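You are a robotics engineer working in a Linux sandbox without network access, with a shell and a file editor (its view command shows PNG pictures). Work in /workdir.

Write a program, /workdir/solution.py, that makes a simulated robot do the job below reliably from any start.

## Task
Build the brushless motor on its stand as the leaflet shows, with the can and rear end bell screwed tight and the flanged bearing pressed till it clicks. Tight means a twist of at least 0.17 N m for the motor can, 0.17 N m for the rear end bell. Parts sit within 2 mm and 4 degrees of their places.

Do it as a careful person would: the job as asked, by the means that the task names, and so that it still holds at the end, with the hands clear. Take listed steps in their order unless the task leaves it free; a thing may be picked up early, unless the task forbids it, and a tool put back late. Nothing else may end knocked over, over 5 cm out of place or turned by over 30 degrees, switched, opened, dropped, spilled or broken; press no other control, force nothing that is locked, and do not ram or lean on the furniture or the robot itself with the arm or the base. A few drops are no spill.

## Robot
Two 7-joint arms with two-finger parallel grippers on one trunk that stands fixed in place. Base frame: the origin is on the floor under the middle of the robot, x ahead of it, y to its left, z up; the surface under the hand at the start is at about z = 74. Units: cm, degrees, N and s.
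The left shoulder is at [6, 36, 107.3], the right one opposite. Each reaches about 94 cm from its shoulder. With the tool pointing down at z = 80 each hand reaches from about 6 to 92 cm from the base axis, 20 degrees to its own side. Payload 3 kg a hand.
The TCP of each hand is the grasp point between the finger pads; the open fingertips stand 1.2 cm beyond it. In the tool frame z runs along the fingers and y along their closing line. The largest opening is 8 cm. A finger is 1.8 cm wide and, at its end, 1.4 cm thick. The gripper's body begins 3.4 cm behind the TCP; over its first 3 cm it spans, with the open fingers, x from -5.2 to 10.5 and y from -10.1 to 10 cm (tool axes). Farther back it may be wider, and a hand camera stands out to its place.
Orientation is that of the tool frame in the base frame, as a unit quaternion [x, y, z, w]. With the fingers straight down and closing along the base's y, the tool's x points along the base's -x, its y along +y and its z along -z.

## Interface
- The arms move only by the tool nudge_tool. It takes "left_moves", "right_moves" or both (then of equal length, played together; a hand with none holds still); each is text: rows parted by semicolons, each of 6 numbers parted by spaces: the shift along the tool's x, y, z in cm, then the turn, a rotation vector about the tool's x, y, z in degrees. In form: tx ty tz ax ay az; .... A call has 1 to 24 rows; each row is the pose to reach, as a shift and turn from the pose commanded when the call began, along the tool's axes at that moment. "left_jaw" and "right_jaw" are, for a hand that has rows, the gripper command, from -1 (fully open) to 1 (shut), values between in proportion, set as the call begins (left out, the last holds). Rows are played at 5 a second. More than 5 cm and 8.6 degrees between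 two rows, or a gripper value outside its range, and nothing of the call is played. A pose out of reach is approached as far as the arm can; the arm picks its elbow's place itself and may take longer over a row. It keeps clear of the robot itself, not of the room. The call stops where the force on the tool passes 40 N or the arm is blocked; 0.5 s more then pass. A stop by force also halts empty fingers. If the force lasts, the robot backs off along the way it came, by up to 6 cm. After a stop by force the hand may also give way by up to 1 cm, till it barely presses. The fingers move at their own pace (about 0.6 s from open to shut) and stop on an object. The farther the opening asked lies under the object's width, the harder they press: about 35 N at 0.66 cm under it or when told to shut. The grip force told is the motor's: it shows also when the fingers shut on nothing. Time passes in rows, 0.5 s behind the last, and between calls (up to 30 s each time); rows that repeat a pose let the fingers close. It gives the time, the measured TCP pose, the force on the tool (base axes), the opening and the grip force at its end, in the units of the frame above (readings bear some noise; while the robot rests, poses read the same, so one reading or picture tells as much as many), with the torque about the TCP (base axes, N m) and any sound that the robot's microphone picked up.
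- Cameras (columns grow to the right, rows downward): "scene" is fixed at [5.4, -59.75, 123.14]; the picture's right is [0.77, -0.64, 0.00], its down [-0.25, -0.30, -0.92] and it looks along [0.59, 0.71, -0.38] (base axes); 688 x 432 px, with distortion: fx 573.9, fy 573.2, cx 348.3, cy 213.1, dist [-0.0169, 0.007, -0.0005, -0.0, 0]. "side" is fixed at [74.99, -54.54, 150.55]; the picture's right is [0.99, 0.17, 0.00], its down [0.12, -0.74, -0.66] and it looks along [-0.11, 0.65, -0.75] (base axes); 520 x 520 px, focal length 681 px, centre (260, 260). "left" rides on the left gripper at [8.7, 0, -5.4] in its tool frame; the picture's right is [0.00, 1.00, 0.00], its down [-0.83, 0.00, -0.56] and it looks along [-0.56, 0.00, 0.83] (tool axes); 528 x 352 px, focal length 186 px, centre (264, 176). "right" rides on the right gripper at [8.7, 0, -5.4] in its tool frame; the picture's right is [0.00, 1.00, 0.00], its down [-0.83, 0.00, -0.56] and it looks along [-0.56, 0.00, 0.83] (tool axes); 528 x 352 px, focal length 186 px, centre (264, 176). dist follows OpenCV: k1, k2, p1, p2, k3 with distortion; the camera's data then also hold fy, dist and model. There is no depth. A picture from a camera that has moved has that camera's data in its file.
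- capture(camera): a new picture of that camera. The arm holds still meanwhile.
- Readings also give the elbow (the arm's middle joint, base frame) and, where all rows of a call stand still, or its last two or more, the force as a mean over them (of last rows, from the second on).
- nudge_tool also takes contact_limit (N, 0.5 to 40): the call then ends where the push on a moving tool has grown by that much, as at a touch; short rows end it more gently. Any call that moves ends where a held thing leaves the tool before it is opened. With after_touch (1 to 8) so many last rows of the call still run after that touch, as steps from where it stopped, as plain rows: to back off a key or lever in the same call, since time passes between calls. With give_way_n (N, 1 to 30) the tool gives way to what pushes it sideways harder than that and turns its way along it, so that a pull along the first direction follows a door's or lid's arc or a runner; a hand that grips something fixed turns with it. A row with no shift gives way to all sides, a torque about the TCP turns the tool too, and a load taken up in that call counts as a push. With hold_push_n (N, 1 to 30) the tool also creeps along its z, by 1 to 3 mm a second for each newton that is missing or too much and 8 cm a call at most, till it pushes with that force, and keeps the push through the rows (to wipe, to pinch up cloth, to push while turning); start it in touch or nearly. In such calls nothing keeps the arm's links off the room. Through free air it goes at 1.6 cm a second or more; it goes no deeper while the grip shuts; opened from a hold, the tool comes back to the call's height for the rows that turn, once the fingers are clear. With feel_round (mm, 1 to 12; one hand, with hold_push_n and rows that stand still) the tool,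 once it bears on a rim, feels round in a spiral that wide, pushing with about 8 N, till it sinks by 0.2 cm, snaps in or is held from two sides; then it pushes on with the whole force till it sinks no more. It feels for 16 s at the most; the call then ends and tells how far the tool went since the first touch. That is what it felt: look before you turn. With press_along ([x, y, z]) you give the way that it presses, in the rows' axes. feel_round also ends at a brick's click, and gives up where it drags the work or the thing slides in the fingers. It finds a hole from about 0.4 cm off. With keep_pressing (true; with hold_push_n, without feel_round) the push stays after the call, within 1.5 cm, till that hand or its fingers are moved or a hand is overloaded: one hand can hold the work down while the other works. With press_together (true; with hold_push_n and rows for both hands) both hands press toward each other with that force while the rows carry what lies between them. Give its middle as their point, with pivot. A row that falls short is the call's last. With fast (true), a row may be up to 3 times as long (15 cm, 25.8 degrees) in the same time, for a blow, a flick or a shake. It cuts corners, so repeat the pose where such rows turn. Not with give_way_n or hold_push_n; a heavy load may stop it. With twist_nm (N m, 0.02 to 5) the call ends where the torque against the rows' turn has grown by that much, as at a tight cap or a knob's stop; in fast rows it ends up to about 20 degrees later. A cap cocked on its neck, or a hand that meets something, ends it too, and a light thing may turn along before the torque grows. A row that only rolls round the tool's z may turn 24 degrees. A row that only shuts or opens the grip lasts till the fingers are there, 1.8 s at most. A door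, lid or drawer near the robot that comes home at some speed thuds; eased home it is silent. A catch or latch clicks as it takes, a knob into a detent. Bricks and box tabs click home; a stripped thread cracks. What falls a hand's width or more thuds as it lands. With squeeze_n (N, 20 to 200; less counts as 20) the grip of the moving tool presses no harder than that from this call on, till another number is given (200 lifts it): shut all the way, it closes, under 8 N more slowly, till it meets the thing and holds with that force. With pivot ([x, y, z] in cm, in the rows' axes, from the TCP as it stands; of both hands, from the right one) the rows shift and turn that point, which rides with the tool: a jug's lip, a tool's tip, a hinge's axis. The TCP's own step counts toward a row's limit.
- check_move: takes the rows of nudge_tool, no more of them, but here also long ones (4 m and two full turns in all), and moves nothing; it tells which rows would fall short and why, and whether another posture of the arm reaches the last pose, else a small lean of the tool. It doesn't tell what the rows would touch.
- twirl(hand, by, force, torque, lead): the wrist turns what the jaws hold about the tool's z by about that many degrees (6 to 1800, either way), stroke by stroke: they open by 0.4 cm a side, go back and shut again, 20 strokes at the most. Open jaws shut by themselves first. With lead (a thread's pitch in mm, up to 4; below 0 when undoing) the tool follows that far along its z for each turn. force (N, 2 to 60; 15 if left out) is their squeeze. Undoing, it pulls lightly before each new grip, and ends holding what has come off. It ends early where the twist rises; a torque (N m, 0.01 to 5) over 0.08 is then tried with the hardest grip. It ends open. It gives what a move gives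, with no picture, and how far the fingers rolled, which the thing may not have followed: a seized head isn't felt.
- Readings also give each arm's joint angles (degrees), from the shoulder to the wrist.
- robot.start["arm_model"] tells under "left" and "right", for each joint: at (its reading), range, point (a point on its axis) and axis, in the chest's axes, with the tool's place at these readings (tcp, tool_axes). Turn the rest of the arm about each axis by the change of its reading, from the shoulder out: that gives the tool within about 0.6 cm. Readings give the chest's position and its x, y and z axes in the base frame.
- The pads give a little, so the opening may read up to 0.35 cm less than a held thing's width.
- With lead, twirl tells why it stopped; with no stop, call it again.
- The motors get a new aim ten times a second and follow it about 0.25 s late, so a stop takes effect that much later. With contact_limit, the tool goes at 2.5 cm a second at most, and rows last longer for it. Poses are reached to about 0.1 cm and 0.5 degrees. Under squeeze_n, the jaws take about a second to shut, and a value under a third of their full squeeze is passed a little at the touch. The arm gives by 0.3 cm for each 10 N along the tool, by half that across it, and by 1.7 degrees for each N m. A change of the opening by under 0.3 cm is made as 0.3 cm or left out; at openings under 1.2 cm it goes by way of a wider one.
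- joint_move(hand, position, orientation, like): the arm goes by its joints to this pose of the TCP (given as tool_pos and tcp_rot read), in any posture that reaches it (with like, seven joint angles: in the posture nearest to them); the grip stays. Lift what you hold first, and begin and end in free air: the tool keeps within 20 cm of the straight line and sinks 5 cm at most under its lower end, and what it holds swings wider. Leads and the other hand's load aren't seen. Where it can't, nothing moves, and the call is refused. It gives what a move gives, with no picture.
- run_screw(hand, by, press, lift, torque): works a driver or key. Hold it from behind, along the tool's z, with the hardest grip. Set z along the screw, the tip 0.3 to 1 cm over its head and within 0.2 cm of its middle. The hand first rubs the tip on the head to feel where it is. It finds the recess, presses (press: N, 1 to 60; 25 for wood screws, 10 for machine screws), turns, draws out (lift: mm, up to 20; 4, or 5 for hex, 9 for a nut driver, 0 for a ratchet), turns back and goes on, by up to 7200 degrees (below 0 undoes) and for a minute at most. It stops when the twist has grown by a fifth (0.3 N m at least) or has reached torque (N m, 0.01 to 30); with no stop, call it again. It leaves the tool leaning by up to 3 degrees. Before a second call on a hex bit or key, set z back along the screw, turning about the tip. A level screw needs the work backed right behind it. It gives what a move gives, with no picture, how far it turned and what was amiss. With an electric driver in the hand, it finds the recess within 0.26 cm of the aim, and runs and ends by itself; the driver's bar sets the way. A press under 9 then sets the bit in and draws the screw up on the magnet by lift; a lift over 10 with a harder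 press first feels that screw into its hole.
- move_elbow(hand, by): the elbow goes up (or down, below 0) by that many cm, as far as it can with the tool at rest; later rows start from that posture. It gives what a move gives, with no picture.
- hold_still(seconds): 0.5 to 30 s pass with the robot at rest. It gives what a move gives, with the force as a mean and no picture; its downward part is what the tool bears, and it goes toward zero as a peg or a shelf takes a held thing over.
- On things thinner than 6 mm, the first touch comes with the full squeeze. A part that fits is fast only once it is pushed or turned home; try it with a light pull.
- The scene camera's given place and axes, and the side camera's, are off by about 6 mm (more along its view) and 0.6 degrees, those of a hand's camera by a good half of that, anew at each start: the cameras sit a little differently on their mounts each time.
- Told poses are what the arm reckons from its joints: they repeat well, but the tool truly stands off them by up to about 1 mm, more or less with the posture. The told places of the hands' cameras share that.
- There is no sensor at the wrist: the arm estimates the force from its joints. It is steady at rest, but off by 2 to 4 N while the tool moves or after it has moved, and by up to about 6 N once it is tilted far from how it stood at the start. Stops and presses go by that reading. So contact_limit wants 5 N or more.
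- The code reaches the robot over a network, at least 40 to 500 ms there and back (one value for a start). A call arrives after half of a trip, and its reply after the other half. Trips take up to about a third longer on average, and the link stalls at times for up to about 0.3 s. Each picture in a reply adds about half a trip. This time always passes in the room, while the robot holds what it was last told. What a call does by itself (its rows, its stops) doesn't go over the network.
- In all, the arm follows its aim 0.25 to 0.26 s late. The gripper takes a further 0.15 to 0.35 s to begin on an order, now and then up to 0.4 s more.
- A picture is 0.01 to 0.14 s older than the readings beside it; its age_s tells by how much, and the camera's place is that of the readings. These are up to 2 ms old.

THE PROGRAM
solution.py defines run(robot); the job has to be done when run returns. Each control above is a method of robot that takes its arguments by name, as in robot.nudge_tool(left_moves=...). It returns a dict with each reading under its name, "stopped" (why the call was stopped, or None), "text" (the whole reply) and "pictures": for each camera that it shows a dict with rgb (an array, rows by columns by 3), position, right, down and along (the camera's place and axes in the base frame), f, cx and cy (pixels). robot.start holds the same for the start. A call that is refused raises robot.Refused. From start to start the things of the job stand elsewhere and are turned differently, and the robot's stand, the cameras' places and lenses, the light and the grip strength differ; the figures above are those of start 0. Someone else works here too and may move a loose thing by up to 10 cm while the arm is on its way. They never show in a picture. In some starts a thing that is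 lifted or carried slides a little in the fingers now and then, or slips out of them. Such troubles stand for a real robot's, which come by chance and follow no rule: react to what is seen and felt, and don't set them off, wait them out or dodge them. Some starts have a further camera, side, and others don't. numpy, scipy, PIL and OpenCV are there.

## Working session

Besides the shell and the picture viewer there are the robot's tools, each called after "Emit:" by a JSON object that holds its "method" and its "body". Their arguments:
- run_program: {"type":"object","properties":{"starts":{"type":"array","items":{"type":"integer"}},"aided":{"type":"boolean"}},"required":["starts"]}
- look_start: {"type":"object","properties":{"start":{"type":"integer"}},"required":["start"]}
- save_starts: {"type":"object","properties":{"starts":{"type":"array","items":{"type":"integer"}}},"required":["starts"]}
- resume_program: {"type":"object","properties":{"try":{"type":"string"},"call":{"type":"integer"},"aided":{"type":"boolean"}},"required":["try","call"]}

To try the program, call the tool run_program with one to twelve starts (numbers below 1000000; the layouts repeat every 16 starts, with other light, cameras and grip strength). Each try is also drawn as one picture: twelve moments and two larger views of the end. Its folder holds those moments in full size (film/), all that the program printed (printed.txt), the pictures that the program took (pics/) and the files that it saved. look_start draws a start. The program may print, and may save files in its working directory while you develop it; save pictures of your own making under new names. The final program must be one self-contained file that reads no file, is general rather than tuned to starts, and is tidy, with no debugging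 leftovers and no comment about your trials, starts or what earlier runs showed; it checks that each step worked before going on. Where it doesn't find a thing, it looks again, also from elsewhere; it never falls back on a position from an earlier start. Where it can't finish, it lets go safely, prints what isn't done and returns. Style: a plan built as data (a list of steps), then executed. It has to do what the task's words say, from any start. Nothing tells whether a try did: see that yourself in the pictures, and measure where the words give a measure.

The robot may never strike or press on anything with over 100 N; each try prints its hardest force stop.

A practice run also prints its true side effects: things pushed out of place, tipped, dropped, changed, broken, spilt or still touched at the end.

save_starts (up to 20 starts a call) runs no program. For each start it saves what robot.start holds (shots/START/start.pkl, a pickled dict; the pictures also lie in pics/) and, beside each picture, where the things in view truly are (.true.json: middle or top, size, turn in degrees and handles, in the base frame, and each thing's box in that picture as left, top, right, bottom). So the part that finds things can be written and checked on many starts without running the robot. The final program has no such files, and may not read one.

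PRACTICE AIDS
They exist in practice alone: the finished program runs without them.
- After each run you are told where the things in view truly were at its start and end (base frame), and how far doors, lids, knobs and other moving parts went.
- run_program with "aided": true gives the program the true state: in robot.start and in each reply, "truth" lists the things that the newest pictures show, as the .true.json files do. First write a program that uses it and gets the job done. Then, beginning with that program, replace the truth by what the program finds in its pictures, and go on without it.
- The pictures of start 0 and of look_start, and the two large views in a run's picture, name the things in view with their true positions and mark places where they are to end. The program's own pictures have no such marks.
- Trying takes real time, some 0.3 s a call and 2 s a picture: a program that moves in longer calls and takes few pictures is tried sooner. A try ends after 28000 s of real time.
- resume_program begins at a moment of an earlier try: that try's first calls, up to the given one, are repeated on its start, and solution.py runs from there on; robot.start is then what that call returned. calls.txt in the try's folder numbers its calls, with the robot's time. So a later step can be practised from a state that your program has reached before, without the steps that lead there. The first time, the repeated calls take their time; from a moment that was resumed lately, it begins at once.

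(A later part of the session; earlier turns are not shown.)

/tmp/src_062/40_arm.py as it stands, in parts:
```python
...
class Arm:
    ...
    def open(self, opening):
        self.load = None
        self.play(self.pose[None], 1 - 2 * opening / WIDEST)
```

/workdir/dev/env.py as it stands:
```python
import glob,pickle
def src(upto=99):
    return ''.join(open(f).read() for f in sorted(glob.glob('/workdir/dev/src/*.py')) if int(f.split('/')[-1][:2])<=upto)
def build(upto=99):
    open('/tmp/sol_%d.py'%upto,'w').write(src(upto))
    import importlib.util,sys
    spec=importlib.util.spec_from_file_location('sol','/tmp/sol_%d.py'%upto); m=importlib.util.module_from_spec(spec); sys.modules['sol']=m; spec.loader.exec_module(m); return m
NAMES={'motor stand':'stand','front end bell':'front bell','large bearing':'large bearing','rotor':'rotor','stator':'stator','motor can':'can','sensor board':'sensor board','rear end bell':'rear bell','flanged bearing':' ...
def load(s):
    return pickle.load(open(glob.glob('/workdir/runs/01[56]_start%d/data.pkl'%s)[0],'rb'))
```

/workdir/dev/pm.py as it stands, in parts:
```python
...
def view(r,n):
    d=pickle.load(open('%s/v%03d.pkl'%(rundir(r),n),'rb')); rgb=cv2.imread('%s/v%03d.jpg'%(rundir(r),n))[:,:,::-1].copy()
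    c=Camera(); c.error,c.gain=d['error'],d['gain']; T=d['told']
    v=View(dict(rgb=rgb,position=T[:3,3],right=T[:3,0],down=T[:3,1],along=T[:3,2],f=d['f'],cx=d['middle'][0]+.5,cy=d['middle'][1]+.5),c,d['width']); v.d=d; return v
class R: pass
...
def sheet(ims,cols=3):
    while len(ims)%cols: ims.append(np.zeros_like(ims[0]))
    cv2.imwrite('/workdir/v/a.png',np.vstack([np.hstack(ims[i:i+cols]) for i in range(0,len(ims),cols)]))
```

Emit:
{"method": "run_program", "body": {"starts": [108,109,110,111,112,113,114,115,116,117,118,119]}}

```text
start 108: the program ran to its end; ended at 962 s after 514 calls; force stops 0; side effects: none; picture: runs/062_start108/film.png
truly, at the start (base frame, cm): motor stand middle [78.9, 11.6, 76.7], turned 4.0 degrees; front end bell middle [57.6, 10.4, 75.6], turned -142.0 degrees; large bearing middle [74.9, 21.9, 75.7], turned -95.0 degrees; rotor middle [64.8, 15.2, 79.8], turned -95.0 degrees; stator middle [58.6, 22.0, 77.2], turned -121.0 degrees; sensor board middle [72.1, -12.0, 75.9], turned -95.0 degrees; motor can middle [61.3, 2.6, 77.3], turned 71.0 degrees; rear end bell middle [55.9, -5.4, 75.7], turned -78.0 degrees; flanged bearing middle [62.6, -11.2, 75.7], turned -95.0 degrees; blue parts board middle [66.0, 5.6, 75.6], turned -95.0 degrees; motor leaflet middle [96.3, 2.9, 87.3], turned -87.0 degrees
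truly, at the end (base frame, cm): motor stand middle [79.0, 11.5, 76.7], turned -1.0 degrees; front end bell middle [79.0, 11.5, 78.8], turned 177.0 degrees; large bearing middle [79.0, 11.6, 79.5], turned -105.0 degrees; rotor middle [79.0, 11.5, 81.6], turned -99.0 degrees; stator middle [79.0, 11.6, 82.0], turned -132.0 degrees; sensor board middle [79.0, 11.5, 85.5], turned -96.0 degrees; motor can middle [79.0, 11.5, 82.1], turned 108.0 degrees; rear end bell middle [79.0, 11.5, 85.5], turned -78.0 degrees; flanged bearing middle [79.0, 11.5, 86.5], turned -73.0 degrees
Trouble: the sensor board does not sit right
Trouble: the stand is not where it was
Trouble: the stand is not where it was
The motor is built.

start 109: the program ran to its end; ended at 1066 s after 772 calls; force stops 0; side effects: none; picture: runs/062_start109/film.png
truly, at the start (base frame, cm): motor stand middle [58.3, 31.3, 76.7], turned -139.0 degrees; front end bell middle [54.1, 18.0, 75.6], turned -61.0 degrees; large bearing middle [70.0, 32.6, 75.7], turned -80.0 degrees; rotor middle [62.0, 23.6, 79.8], turned -80.0 degrees; stator middle [72.4, 25.0, 77.2], turned -11.0 degrees; sensor board middle [76.1, -0.8, 75.9], turned -80.0 degrees; motor can middle [80.6, 10.1, 77.3], turned 60.0 degrees; rear end bell middle [58.3, 1.9, 75.7], turned 97.0 degrees; flanged bearing middle [66.7, -2.5, 75.7], turned -80.0 degrees; blue parts board middle [65.7, 14.6, 75.6], turned -80.0 degrees
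truly, at the end (base frame, cm): motor stand middle [58.4, 31.1, 76.7], turned -142.0 degrees; front end bell middle [58.4, 31.1, 78.8], turned -144.0 degrees; large bearing middle [58.4, 31.1, 79.5], turned -85.0 degrees; rotor middle [58.4, 31.1, 81.6], turned -85.0 degrees; stator middle [58.4, 31.1, 82.0], turned -17.0 degrees; sensor board middle [58.4, 31.1, 85.5], turned -96.0 degrees; motor can middle [58.4, 31.1, 82.1], turned -133.0 degrees; rear end bell middle [58.4, 31.1, 85.5], turned 98.0 degrees; flanged bearing middle [58.4, 31.1, 86.5], turned -82.0 degrees
Trouble: the flanged bearing does not sit right
Trouble: the flanged bearing has not clicked
The motor is built.

start 110: the program ran to its end; ended at 918 s after 562 calls; force stops 0; side effects: none; picture: runs/062_start110/film.png
truly, at the start (base frame, cm): motor stand middle [52.8, 16.0, 76.7], turned -173.0 degrees; front end bell middle [53.1, -5.3, 75.6], turned -102.0 degrees; large bearing middle [70.1, 16.1, 75.7], turned -89.0 degrees; rotor middle [60.8, 8.4, 79.8], turned -89.0 degrees; stator middle [75.0, 8.5, 77.2], turned 90.0 degrees; sensor board middle [70.9, -17.9, 75.9], turned -89.0 degrees; motor can middle [52.8, 3.4, 77.3], turned 136.0 degrees; rear end bell middle [78.7, -14.1, 75.4], turned -39.0 degrees; flanged bearing middle [61.4, -18.1, 75.7], turned -89.0 degrees; blue parts board middle [63.0, -1.1, 75.6], turned -89.0 degrees; motor leaflet middle [96.3, -5.4, 87.3], turned -92.0 degrees
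truly, at the end (base frame, cm): motor stand middle [52.9, 16.0, 76.7], turned -176.0 degrees; front end bell middle [52.9, 16.0, 78.8], turned -178.0 degrees; large bearing middle [52.9, 16.0, 79.5], turned -91.0 degrees; rotor middle [52.9, 16.0, 81.6], turned -96.0 degrees; stator middle [52.9, 16.0, 82.0], turned 82.0 degrees; sensor board middle [52.9, 16.1, 85.5], turned -89.0 degrees; motor can middle [52.9, 16.0, 82.1], turned 88.0 degrees; rear end bell middle [52.9, 16.0, 85.5], turned -44.0 degrees; flanged bearing middle [52.9, 16.0, 86.5], turned -82.0 degrees
Trouble: the stator is not where it was
The motor is built.

start 111: the program ran to its end; ended at 970 s after 454 calls; force stops 0; side effects: none; picture: runs/062_start111/film.png
truly, at the start (base frame, cm): motor stand middle [59.4, -1.7, 76.7], turned 54.0 degrees; front end bell middle [75.5, 11.2, 75.6], turned -73.0 degrees; large bearing middle [69.9, 14.4, 75.7], turned -91.0 degrees; rotor middle [60.3, 7.0, 79.8], turned -91.0 degrees; stator middle [60.4, 14.5, 77.2], turned -91.0 degrees; sensor board middle [69.5, -19.6, 75.9], turned -91.0 degrees; motor can middle [71.1, 0.1, 77.3], turned 140.0 degrees; rear end bell middle [52.4, 13.5, 75.7], turned 9.0 degrees; flanged bearing middle [60.0, -19.5, 75.7], turned -91.0 degrees; blue parts board middle [62.2, -2.5, 75.6], turned -91.0 degrees
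truly, at the end (base frame, cm): motor stand middle [59.5, -1.7, 76.7], turned 52.0 degrees; front end bell middle [59.5, -1.7, 78.8], turned -130.0 degrees; large bearing middle [59.5, -1.7, 79.5], turned -94.0 degrees; rotor middle [59.5, -1.6, 81.6], turned -92.0 degrees; stator middle [59.5, -1.6, 82.0], turned -95.0 degrees; sensor board middle [59.5, -1.6, 85.5], turned -92.0 degrees; motor can middle [59.5, -1.7, 82.1], turned 9.0 degrees; rear end bell middle [59.5, -1.7, 85.5], turned 6.0 degrees; flanged bearing middle [59.5, -1.7, 86.5], turned -93.0 degrees
The motor is built.

start 112: the program ran to its end; ended at 1033 s after 471 calls; force stops 0; side effects: none; picture: runs/062_start112/film.png
truly, at the start (base frame, cm): motor stand middle [48.2, -5.6, 76.7], turned 50.0 degrees; front end bell middle [60.2, 5.3, 75.6], turned 7.0 degrees; large bearing middle [66.7, 21.6, 75.7], turned -88.0 degrees; rotor middle [57.5, 13.8, 79.8], turned -88.0 degrees; stator middle [67.4, 3.9, 77.2], turned -51.0 degrees; sensor board middle [67.7, -12.4, 75.9], turned -88.0 degrees; motor can middle [78.6, -16.0, 76.5], turned 14.0 degrees; rear end bell middle [74.8, 16.0, 75.4], turned 122.0 degrees; flanged bearing middle [58.2, -12.6, 75.7], turned -88.0 degrees; blue parts board middle [59.7, 4.4, 75.6], turned -88.0 degrees; motor leaflet middle [91.6, -6.0, 87.3], turned -94.0 degrees
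truly, at the end (base frame, cm): motor stand middle [48.4, -5.6, 76.7], turned 48.0 degrees; front end bell middle [48.4, -5.5, 78.8], turned 45.0 degrees; large bearing middle [48.4, -5.5, 79.5], turned -89.0 degrees; rotor middle [48.4, -5.5, 81.6], turned -90.0 degrees; stator middle [48.4, -5.6, 82.0], turned -60.0 degrees; sensor board middle [48.4, -5.5, 85.5], turned -89.0 degrees; motor can middle [48.4, -5.5, 82.1], turned 88.0 degrees; rear end bell middle [48.4, -5.5, 85.5], turned 123.0 degrees; flanged bearing middle [48.4, -5.5, 86.5], turned -91.0 degrees
Trouble: the front bell slipped out of the fingers
Trouble: the can is not where it was
The motor is built.

start 113: the program ran to its end; ended at 853 s after 532 calls; force stops 0; side effects: none; picture: runs/062_start113/film.png
truly, at the start (base frame, cm): motor stand middle [58.1, 0.6, 76.7], turned 95.0 degrees; front end bell middle [48.9, 14.2, 75.6], turned 177.0 degrees; large bearing middle [54.9, 10.7, 75.7], turned -89.0 degrees; rotor middle [45.5, 3.1, 79.8], turned -89.0 degrees; stator middle [39.0, -12.6, 77.2], turned 52.0 degrees; sensor board middle [55.5, -23.3, 75.9], turned -89.0 degrees; motor can middle [60.4, -15.4, 77.3], turned -1.0 degrees; rear end bell middle [38.7, -21.2, 75.7], turned -127.0 degrees; flanged bearing middle [46.0, -23.4, 75.7], turned -89.0 degrees; blue parts board middle [47.7, -6.4, 75.6], turned -89.0 degrees; motor leaflet middle [79.5, -11.4, 87.3], turned -91.0 degrees
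truly, at the end (base frame, cm): motor stand middle [58.1, 0.7, 76.7], turned 93.0 degrees; front end bell middle [58.1, 0.7, 78.8], turned 91.0 degrees; large bearing middle [58.1, 0.7, 79.5], turned -95.0 degrees; rotor middle [58.0, 0.7, 81.6], turned -93.0 degrees; stator middle [58.0, 0.7, 82.0], turned 45.0 degrees; sensor board middle [58.1, 0.7, 85.5], turned -90.0 degrees; motor can middle [58.1, 0.7, 82.1], turned 110.0 degrees; rear end bell middle [58.1, 0.7, 85.5], turned -122.0 degrees; flanged bearing middle [58.1, 0.7, 86.5], turned -91.0 degrees
The motor is built.

start 114: the program ran to its end; ended at 1236 s after 751 calls; force stops 0; side effects: none; picture: runs/062_start114/film.png
truly, at the start (base frame, cm): motor stand middle [64.1, 1.4, 76.7], turned 53.0 degrees; front end bell middle [81.5, 17.3, 75.5], turned -19.0 degrees; large bearing middle [74.6, 25.6, 75.7], turned -91.0 degrees; rotor middle [65.0, 18.2, 79.8], turned -91.0 degrees; stator middle [61.9, 28.2, 77.2], turned 15.0 degrees; sensor board middle [74.2, -8.4, 75.9], turned -91.0 degrees; motor can middle [88.0, -3.5, 76.5], turned 132.0 degrees; rear end bell middle [56.7, 13.7, 75.7], turned -177.0 degrees; flanged bearing middle [64.7, -8.3, 75.7], turned -91.0 degrees; blue parts board middle [66.9, 8.7, 75.6], turned -91.0 degrees
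truly, at the end (base frame, cm): motor stand middle [64.2, 1.4, 76.7], turned 51.0 degrees; front end bell middle [64.2, 1.4, 78.8], turned -131.0 degrees; large bearing middle [64.2, 1.4, 79.5], turned -96.0 degrees; rotor middle [64.2, 1.4, 81.6], turned -94.0 degrees; stator middle [64.2, 1.4, 82.0], turned 11.0 degrees; sensor board middle [64.2, 1.5, 85.5], turned -93.0 degrees; motor can middle [64.2, 1.4, 82.1], turned 121.0 degrees; rear end bell middle [64.2, 1.4, 85.5], turned -179.0 degrees; flanged bearing middle [64.2, 1.4, 86.5], turned -89.0 degrees
The motor is built.

start 115: the program ran to its end; ended at 968 s after 545 calls; force stops 0; side effects: none; picture: runs/062_start115/film.png
truly, at the start (base frame, cm): motor stand middle [59.5, -8.0, 76.7], turned 56.0 degrees; front end bell middle [59.0, 2.5, 75.6], turned 9.0 degrees; large bearing middle [77.6, 27.1, 75.7], turned -89.0 degrees; rotor middle [68.2, 19.5, 79.8], turned -89.0 degrees; stator middle [65.8, 30.3, 77.2], turned 140.0 degrees; sensor board middle [78.0, -6.9, 75.9], turned -89.0 degrees; motor can middle [60.9, 13.5, 77.3], turned 135.0 degrees; rear end bell middle [85.2, -9.2, 75.4], turned 0.0 degrees; flanged bearing middle [68.5, -7.0, 75.7], turned -89.0 degrees; blue parts board middle [70.3, 10.0, 75.6], turned -89.0 degrees
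truly, at the end (base frame, cm): motor stand middle [59.4, -8.0, 76.7], turned 51.0 degrees; front end bell middle [59.3, -8.1, 78.8], turned 48.0 degrees; large bearing middle [59.3, -8.1, 79.5], turned -97.0 degrees; rotor middle [59.3, -8.1, 81.6], turned -98.0 degrees; stator middle [59.3, -8.0, 82.0], turned 132.0 degrees; sensor board middle [59.3, -8.1, 85.5], turned -92.0 degrees; motor can middle [59.3, -8.1, 82.1], turned -109.0 degrees; rear end bell middle [59.3, -8.1, 85.5], turned 64.0 degrees; flanged bearing middle [59.3, -8.1, 86.5], turned -85.0 degrees
Trouble: the stand is not where it was
Trouble: the stand is not where it was
The motor is built.

start 116: the program ran to its end; ended at 936 s after 440 calls; force stops 0; side effects: none; picture: runs/062_start116/film.png
truly, at the start (base frame, cm): motor stand middle [50.2, -9.0, 76.7], turned -77.0 degrees; front end bell middle [73.9, 18.1, 75.6], turned -136.0 degrees; large bearing middle [67.7, 25.2, 75.7], turned -91.0 degrees; rotor middle [58.1, 17.8, 79.8], turned -91.0 degrees; stator middle [49.9, 27.0, 77.2], turned 116.0 degrees; sensor board middle [67.3, -8.8, 75.9], turned -91.0 degrees; motor can middle [76.3, 23.5, 76.9], turned -78.0 degrees; rear end bell middle [75.3, 6.7, 75.4], turned -116.0 degrees; flanged bearing middle [57.8, -8.7, 75.7], turned -91.0 degrees; blue parts board middle [60.0, 8.2, 75.6], turned -91.0 degrees; motor leaflet middle [93.2, 2.6, 87.3], turned -89.0 degrees
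truly, at the end (base frame, cm): motor stand middle [50.1, -9.1, 76.7], turned -79.0 degrees; front end bell middle [50.1, -9.1, 78.8], turned -82.0 degrees; large bearing middle [50.1, -9.2, 79.5], turned -95.0 degrees; rotor middle [50.1, -9.1, 81.6], turned -98.0 degrees; stator middle [50.1, -9.1, 82.0], turned 109.0 degrees; sensor board middle [50.1, -9.2, 85.5], turned -89.0 degrees; motor can middle [50.1, -9.1, 82.1], turned -5.0 degrees; rear end bell middle [50.1, -9.1, 85.5], turned -103.0 degrees; flanged bearing middle [50.1, -9.1, 86.5], turned -90.0 degrees
The motor is built.

start 117: the program ran to its end; ended at 908 s after 534 calls; force stops 0; side effects: none; picture: runs/062_start117/film.png
truly, at the start (base frame, cm): motor stand middle [75.7, 7.5, 76.7], turned -89.0 degrees; front end bell middle [64.7, 9.5, 75.6], turned 168.0 degrees; large bearing middle [77.8, 24.6, 75.7], turned -89.0 degrees; rotor middle [68.5, 16.8, 79.8], turned -89.0 degrees; stator middle [59.9, 24.1, 77.2], turned 82.0 degrees; sensor board middle [78.6, -9.4, 75.9], turned -89.0 degrees; motor can middle [89.3, 24.3, 76.5], turned 24.0 degrees; rear end bell middle [61.4, -4.1, 75.7], turned 18.0 degrees; flanged bearing middle [69.1, -9.7, 75.7], turned -89.0 degrees; blue parts board middle [70.7, 7.4, 75.6], turned -89.0 degrees
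truly, at the end (base frame, cm): motor stand middle [75.7, 7.4, 76.7], turned -90.0 degrees; front end bell middle [75.7, 7.4, 78.8], turned 88.0 degrees; large bearing middle [75.7, 7.4, 79.5], turned -93.0 degrees; rotor middle [75.7, 7.3, 81.6], turned -78.0 degrees; stator middle [75.7, 7.3, 82.0], turned 82.0 degrees; sensor board middle [75.8, 7.3, 85.5], turned -88.0 degrees; motor can middle [75.7, 7.4, 82.1], turned -45.0 degrees; rear end bell middle [75.7, 7.4, 85.5], turned 30.0 degrees; flanged bearing middle [75.7, 7.4, 86.5], turned -82.0 degrees
Trouble: the rotor slipped out of the fingers
Trouble: the can slipped out of the fingers
The motor is built.

start 118: the program ran to its end; ended at 1088 s after 595 calls; force stops 1, the hardest at 40 N; side effects: none; picture: runs/062_start118/film.png
truly, at the start (base frame, cm): motor stand middle [66.6, -1.3, 76.7], turned 11.0 degrees; front end bell middle [57.0, -7.4, 75.6], turned -176.0 degrees; large bearing middle [74.0, 14.8, 75.7], turned -90.0 degrees; rotor middle [64.4, 7.4, 79.8], turned -90.0 degrees; stator middle [82.7, -7.8, 76.0], turned 89.0 degrees; sensor board middle [73.7, -19.2, 75.9], turned -90.0 degrees; motor can middle [56.8, 4.9, 77.3], turned -83.0 degrees; rear end bell middle [60.7, 15.7, 75.7], turned -35.0 degrees; flanged bearing middle [64.2, -19.1, 75.7], turned -90.0 degrees; blue parts board middle [66.3, -2.1, 75.6], turned -90.0 degrees
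truly, at the end (base frame, cm): motor stand middle [66.6, -1.4, 76.7], turned 9.0 degrees; front end bell middle [66.6, -1.4, 78.8], turned -173.0 degrees; large bearing middle [66.6, -1.5, 79.5], turned -94.0 degrees; rotor middle [66.6, -1.5, 81.6], turned -90.0 degrees; stator middle [66.7, -1.5, 82.0], turned 35.0 degrees; sensor board middle [66.6, -1.4, 85.5], turned -90.0 degrees; motor can middle [66.6, -1.4, 82.1], turned 61.0 degrees; rear end bell middle [66.6, -1.4, 85.5], turned -38.0 degrees; flanged bearing middle [66.6, -1.4, 86.5], turned -94.0 degrees
Trouble: the can is not where it was
Trouble: the can slipped out of the fingers
The motor is built.

start 119: the program ran to its end; ended at 1015 s after 577 calls; force stops 0; side effects: none; picture: runs/062_start119/film.png
truly, at the start (base frame, cm): motor stand middle [80.2, -6.2, 76.7], turned -140.0 degrees; front end bell middle [60.6, -3.7, 75.6], turned 180.0 degrees; large bearing middle [76.2, 15.2, 75.7], turned -90.0 degrees; rotor middle [66.7, 7.7, 79.8], turned -90.0 degrees; stator middle [84.1, 14.7, 76.9], turned 100.0 degrees; sensor board middle [76.2, -18.8, 75.9], turned -90.0 degrees; motor can middle [58.3, 6.9, 77.3], turned -16.0 degrees; rear end bell middle [67.6, -2.3, 75.7], turned 174.0 degrees; flanged bearing middle [66.7, -18.8, 75.7], turned -90.0 degrees; blue parts board middle [68.7, -1.8, 75.6], turned -90.0 degrees
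truly, at the end (base frame, cm): motor stand middle [76.6, -8.5, 76.7], turned -142.0 degrees; front end bell middle [76.6, -8.5, 78.8], turned -144.0 degrees; large bearing middle [76.6, -8.4, 79.5], turned -57.0 degrees; rotor middle [76.6, -8.4, 81.6], turned -93.0 degrees; stator middle [76.6, -8.5, 82.0], turned 107.0 degrees; sensor board middle [76.6, -8.5, 85.5], turned -89.0 degrees; motor can middle [76.6, -8.5, 82.1], turned -157.0 degrees; rear end bell middle [76.6, -8.5, 85.5], turned 173.0 degrees; flanged bearing middle [76.6, -8.5, 86.5], turned -91.0 degrees
Trouble: the large bearing does not sit right
The motor is built.
```

```bash
cd /workdir/dev; cat > t.py <<'E'
from pm import *
import json
def crops(run,c,lo,hi):
    out=[]
    for f in sorted(glob.glob('/workdir/runs/%s/pics/*.png'%run)):
        n,cam=os.path.basename(f)[:-4].split('_')
        if n=='000': continue
        d=json.load(open(f[:-3]+'json')); p=np.array(c)-d['position']; z=p@d['along']
        if z<5 or z>24: continue
        u,v=d['cx']+d['f']*(p@d['right'])/z,d['cy']+d['f']*(p@d['down'])/z
        if not(30<u<498 and 30<v<322): continue
        h=int(d['f']*3.6/z); im=cv2.imread(f); im=cv2.copyMakeBorder(im,200,200,200,200,0)
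        im=cv2.resize(im[int(v)+200-h:int(v)+200+h,int(u)+200-h:int(u)+200+h],(150,150),interpolation=cv2.INTER_CUBIC)
        hsv=cv2.cvtColor(im[35:115,35:115],cv2.COLOR_BGR2HSV); g=((hsv[...,0]>50)&(hsv[...,0]<90)&(hsv[...,1]>110)).mean()
        cv2.putText(im,n,(2,14),0,0.5,(255,255,255),1); out.append((g,im))
    idx=[i for i,(g,_) in enumerate(out) if g>0.04]
    a=max(idx[-1]-hi+3,0); return [im for _,im in out[a:a+hi]]
sheet(crops('062_start108',(79,11.5,85.5),0,20)+crops('062_start115',(59.3,-8.1,85.5),0,20),10)
E
python t.py; grep -n -i "stop\|force" ../runs/062_start118/calls.txt | head
```

```text
(no output)
```

View /workdir/v/a.png

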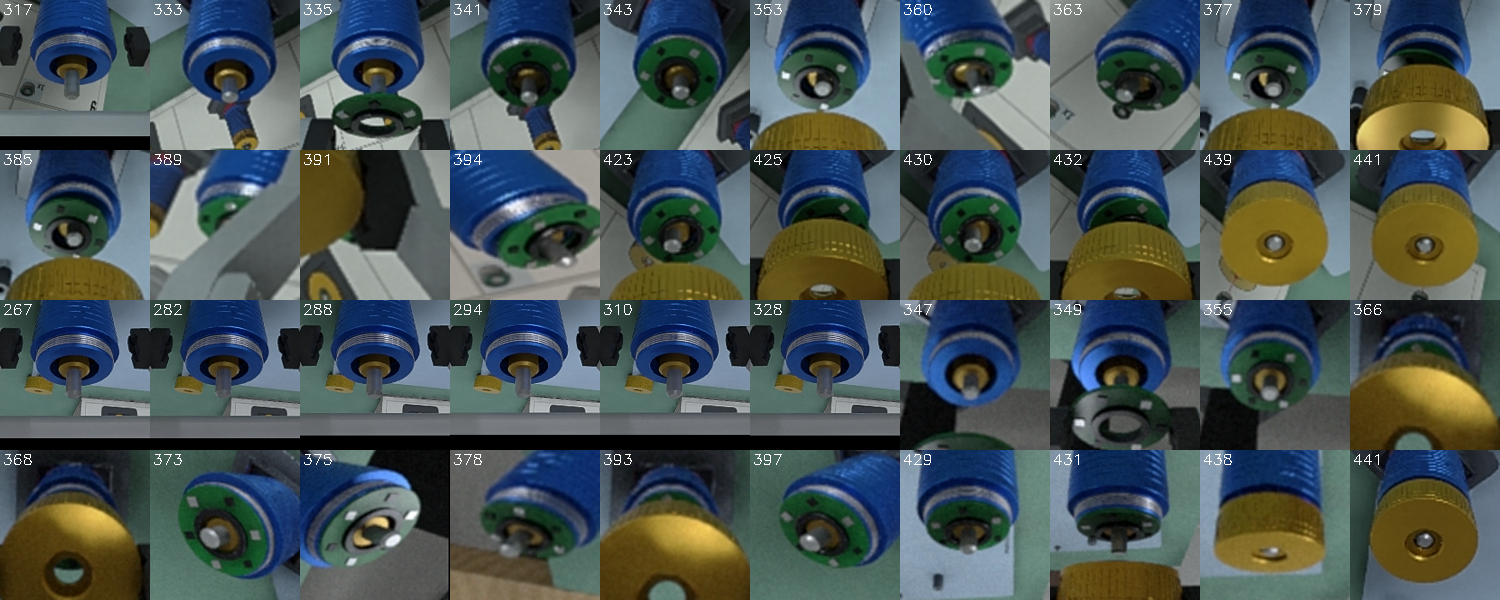

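View /workdir/runs/062_start118/film.png

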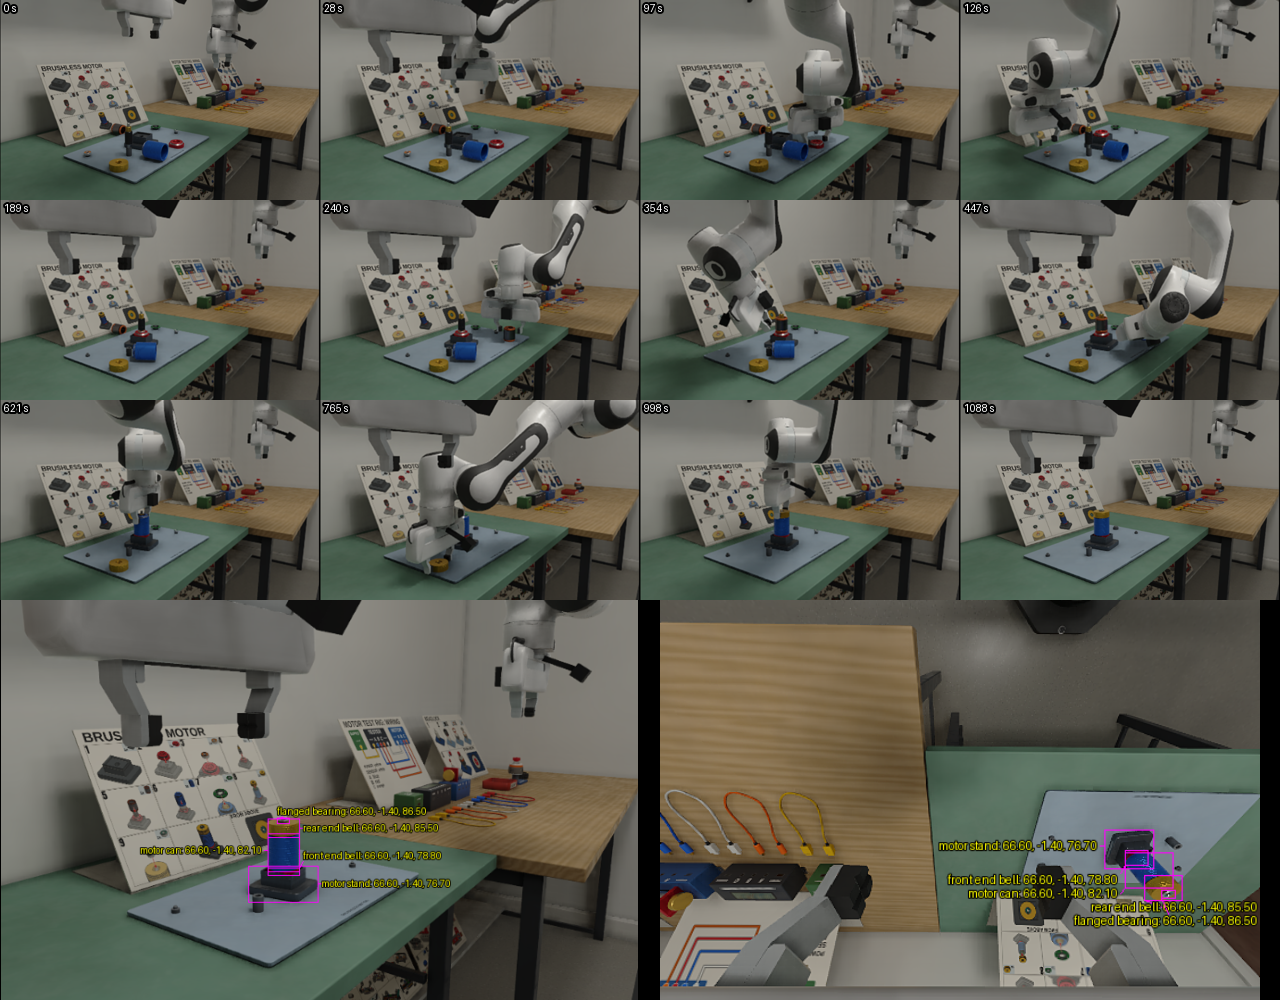

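```bash
cd /workdir; cmp solution.py runs/062_start119/solution.py && cmp solution.py /tmp/solution_final_062.py && echo "on disk = tested"; grep -nE "pickle|imwrite|truth|LOG\(|[^.]open\(" solution.py | grep -v "def open"
```

```text
on disk = tested
```

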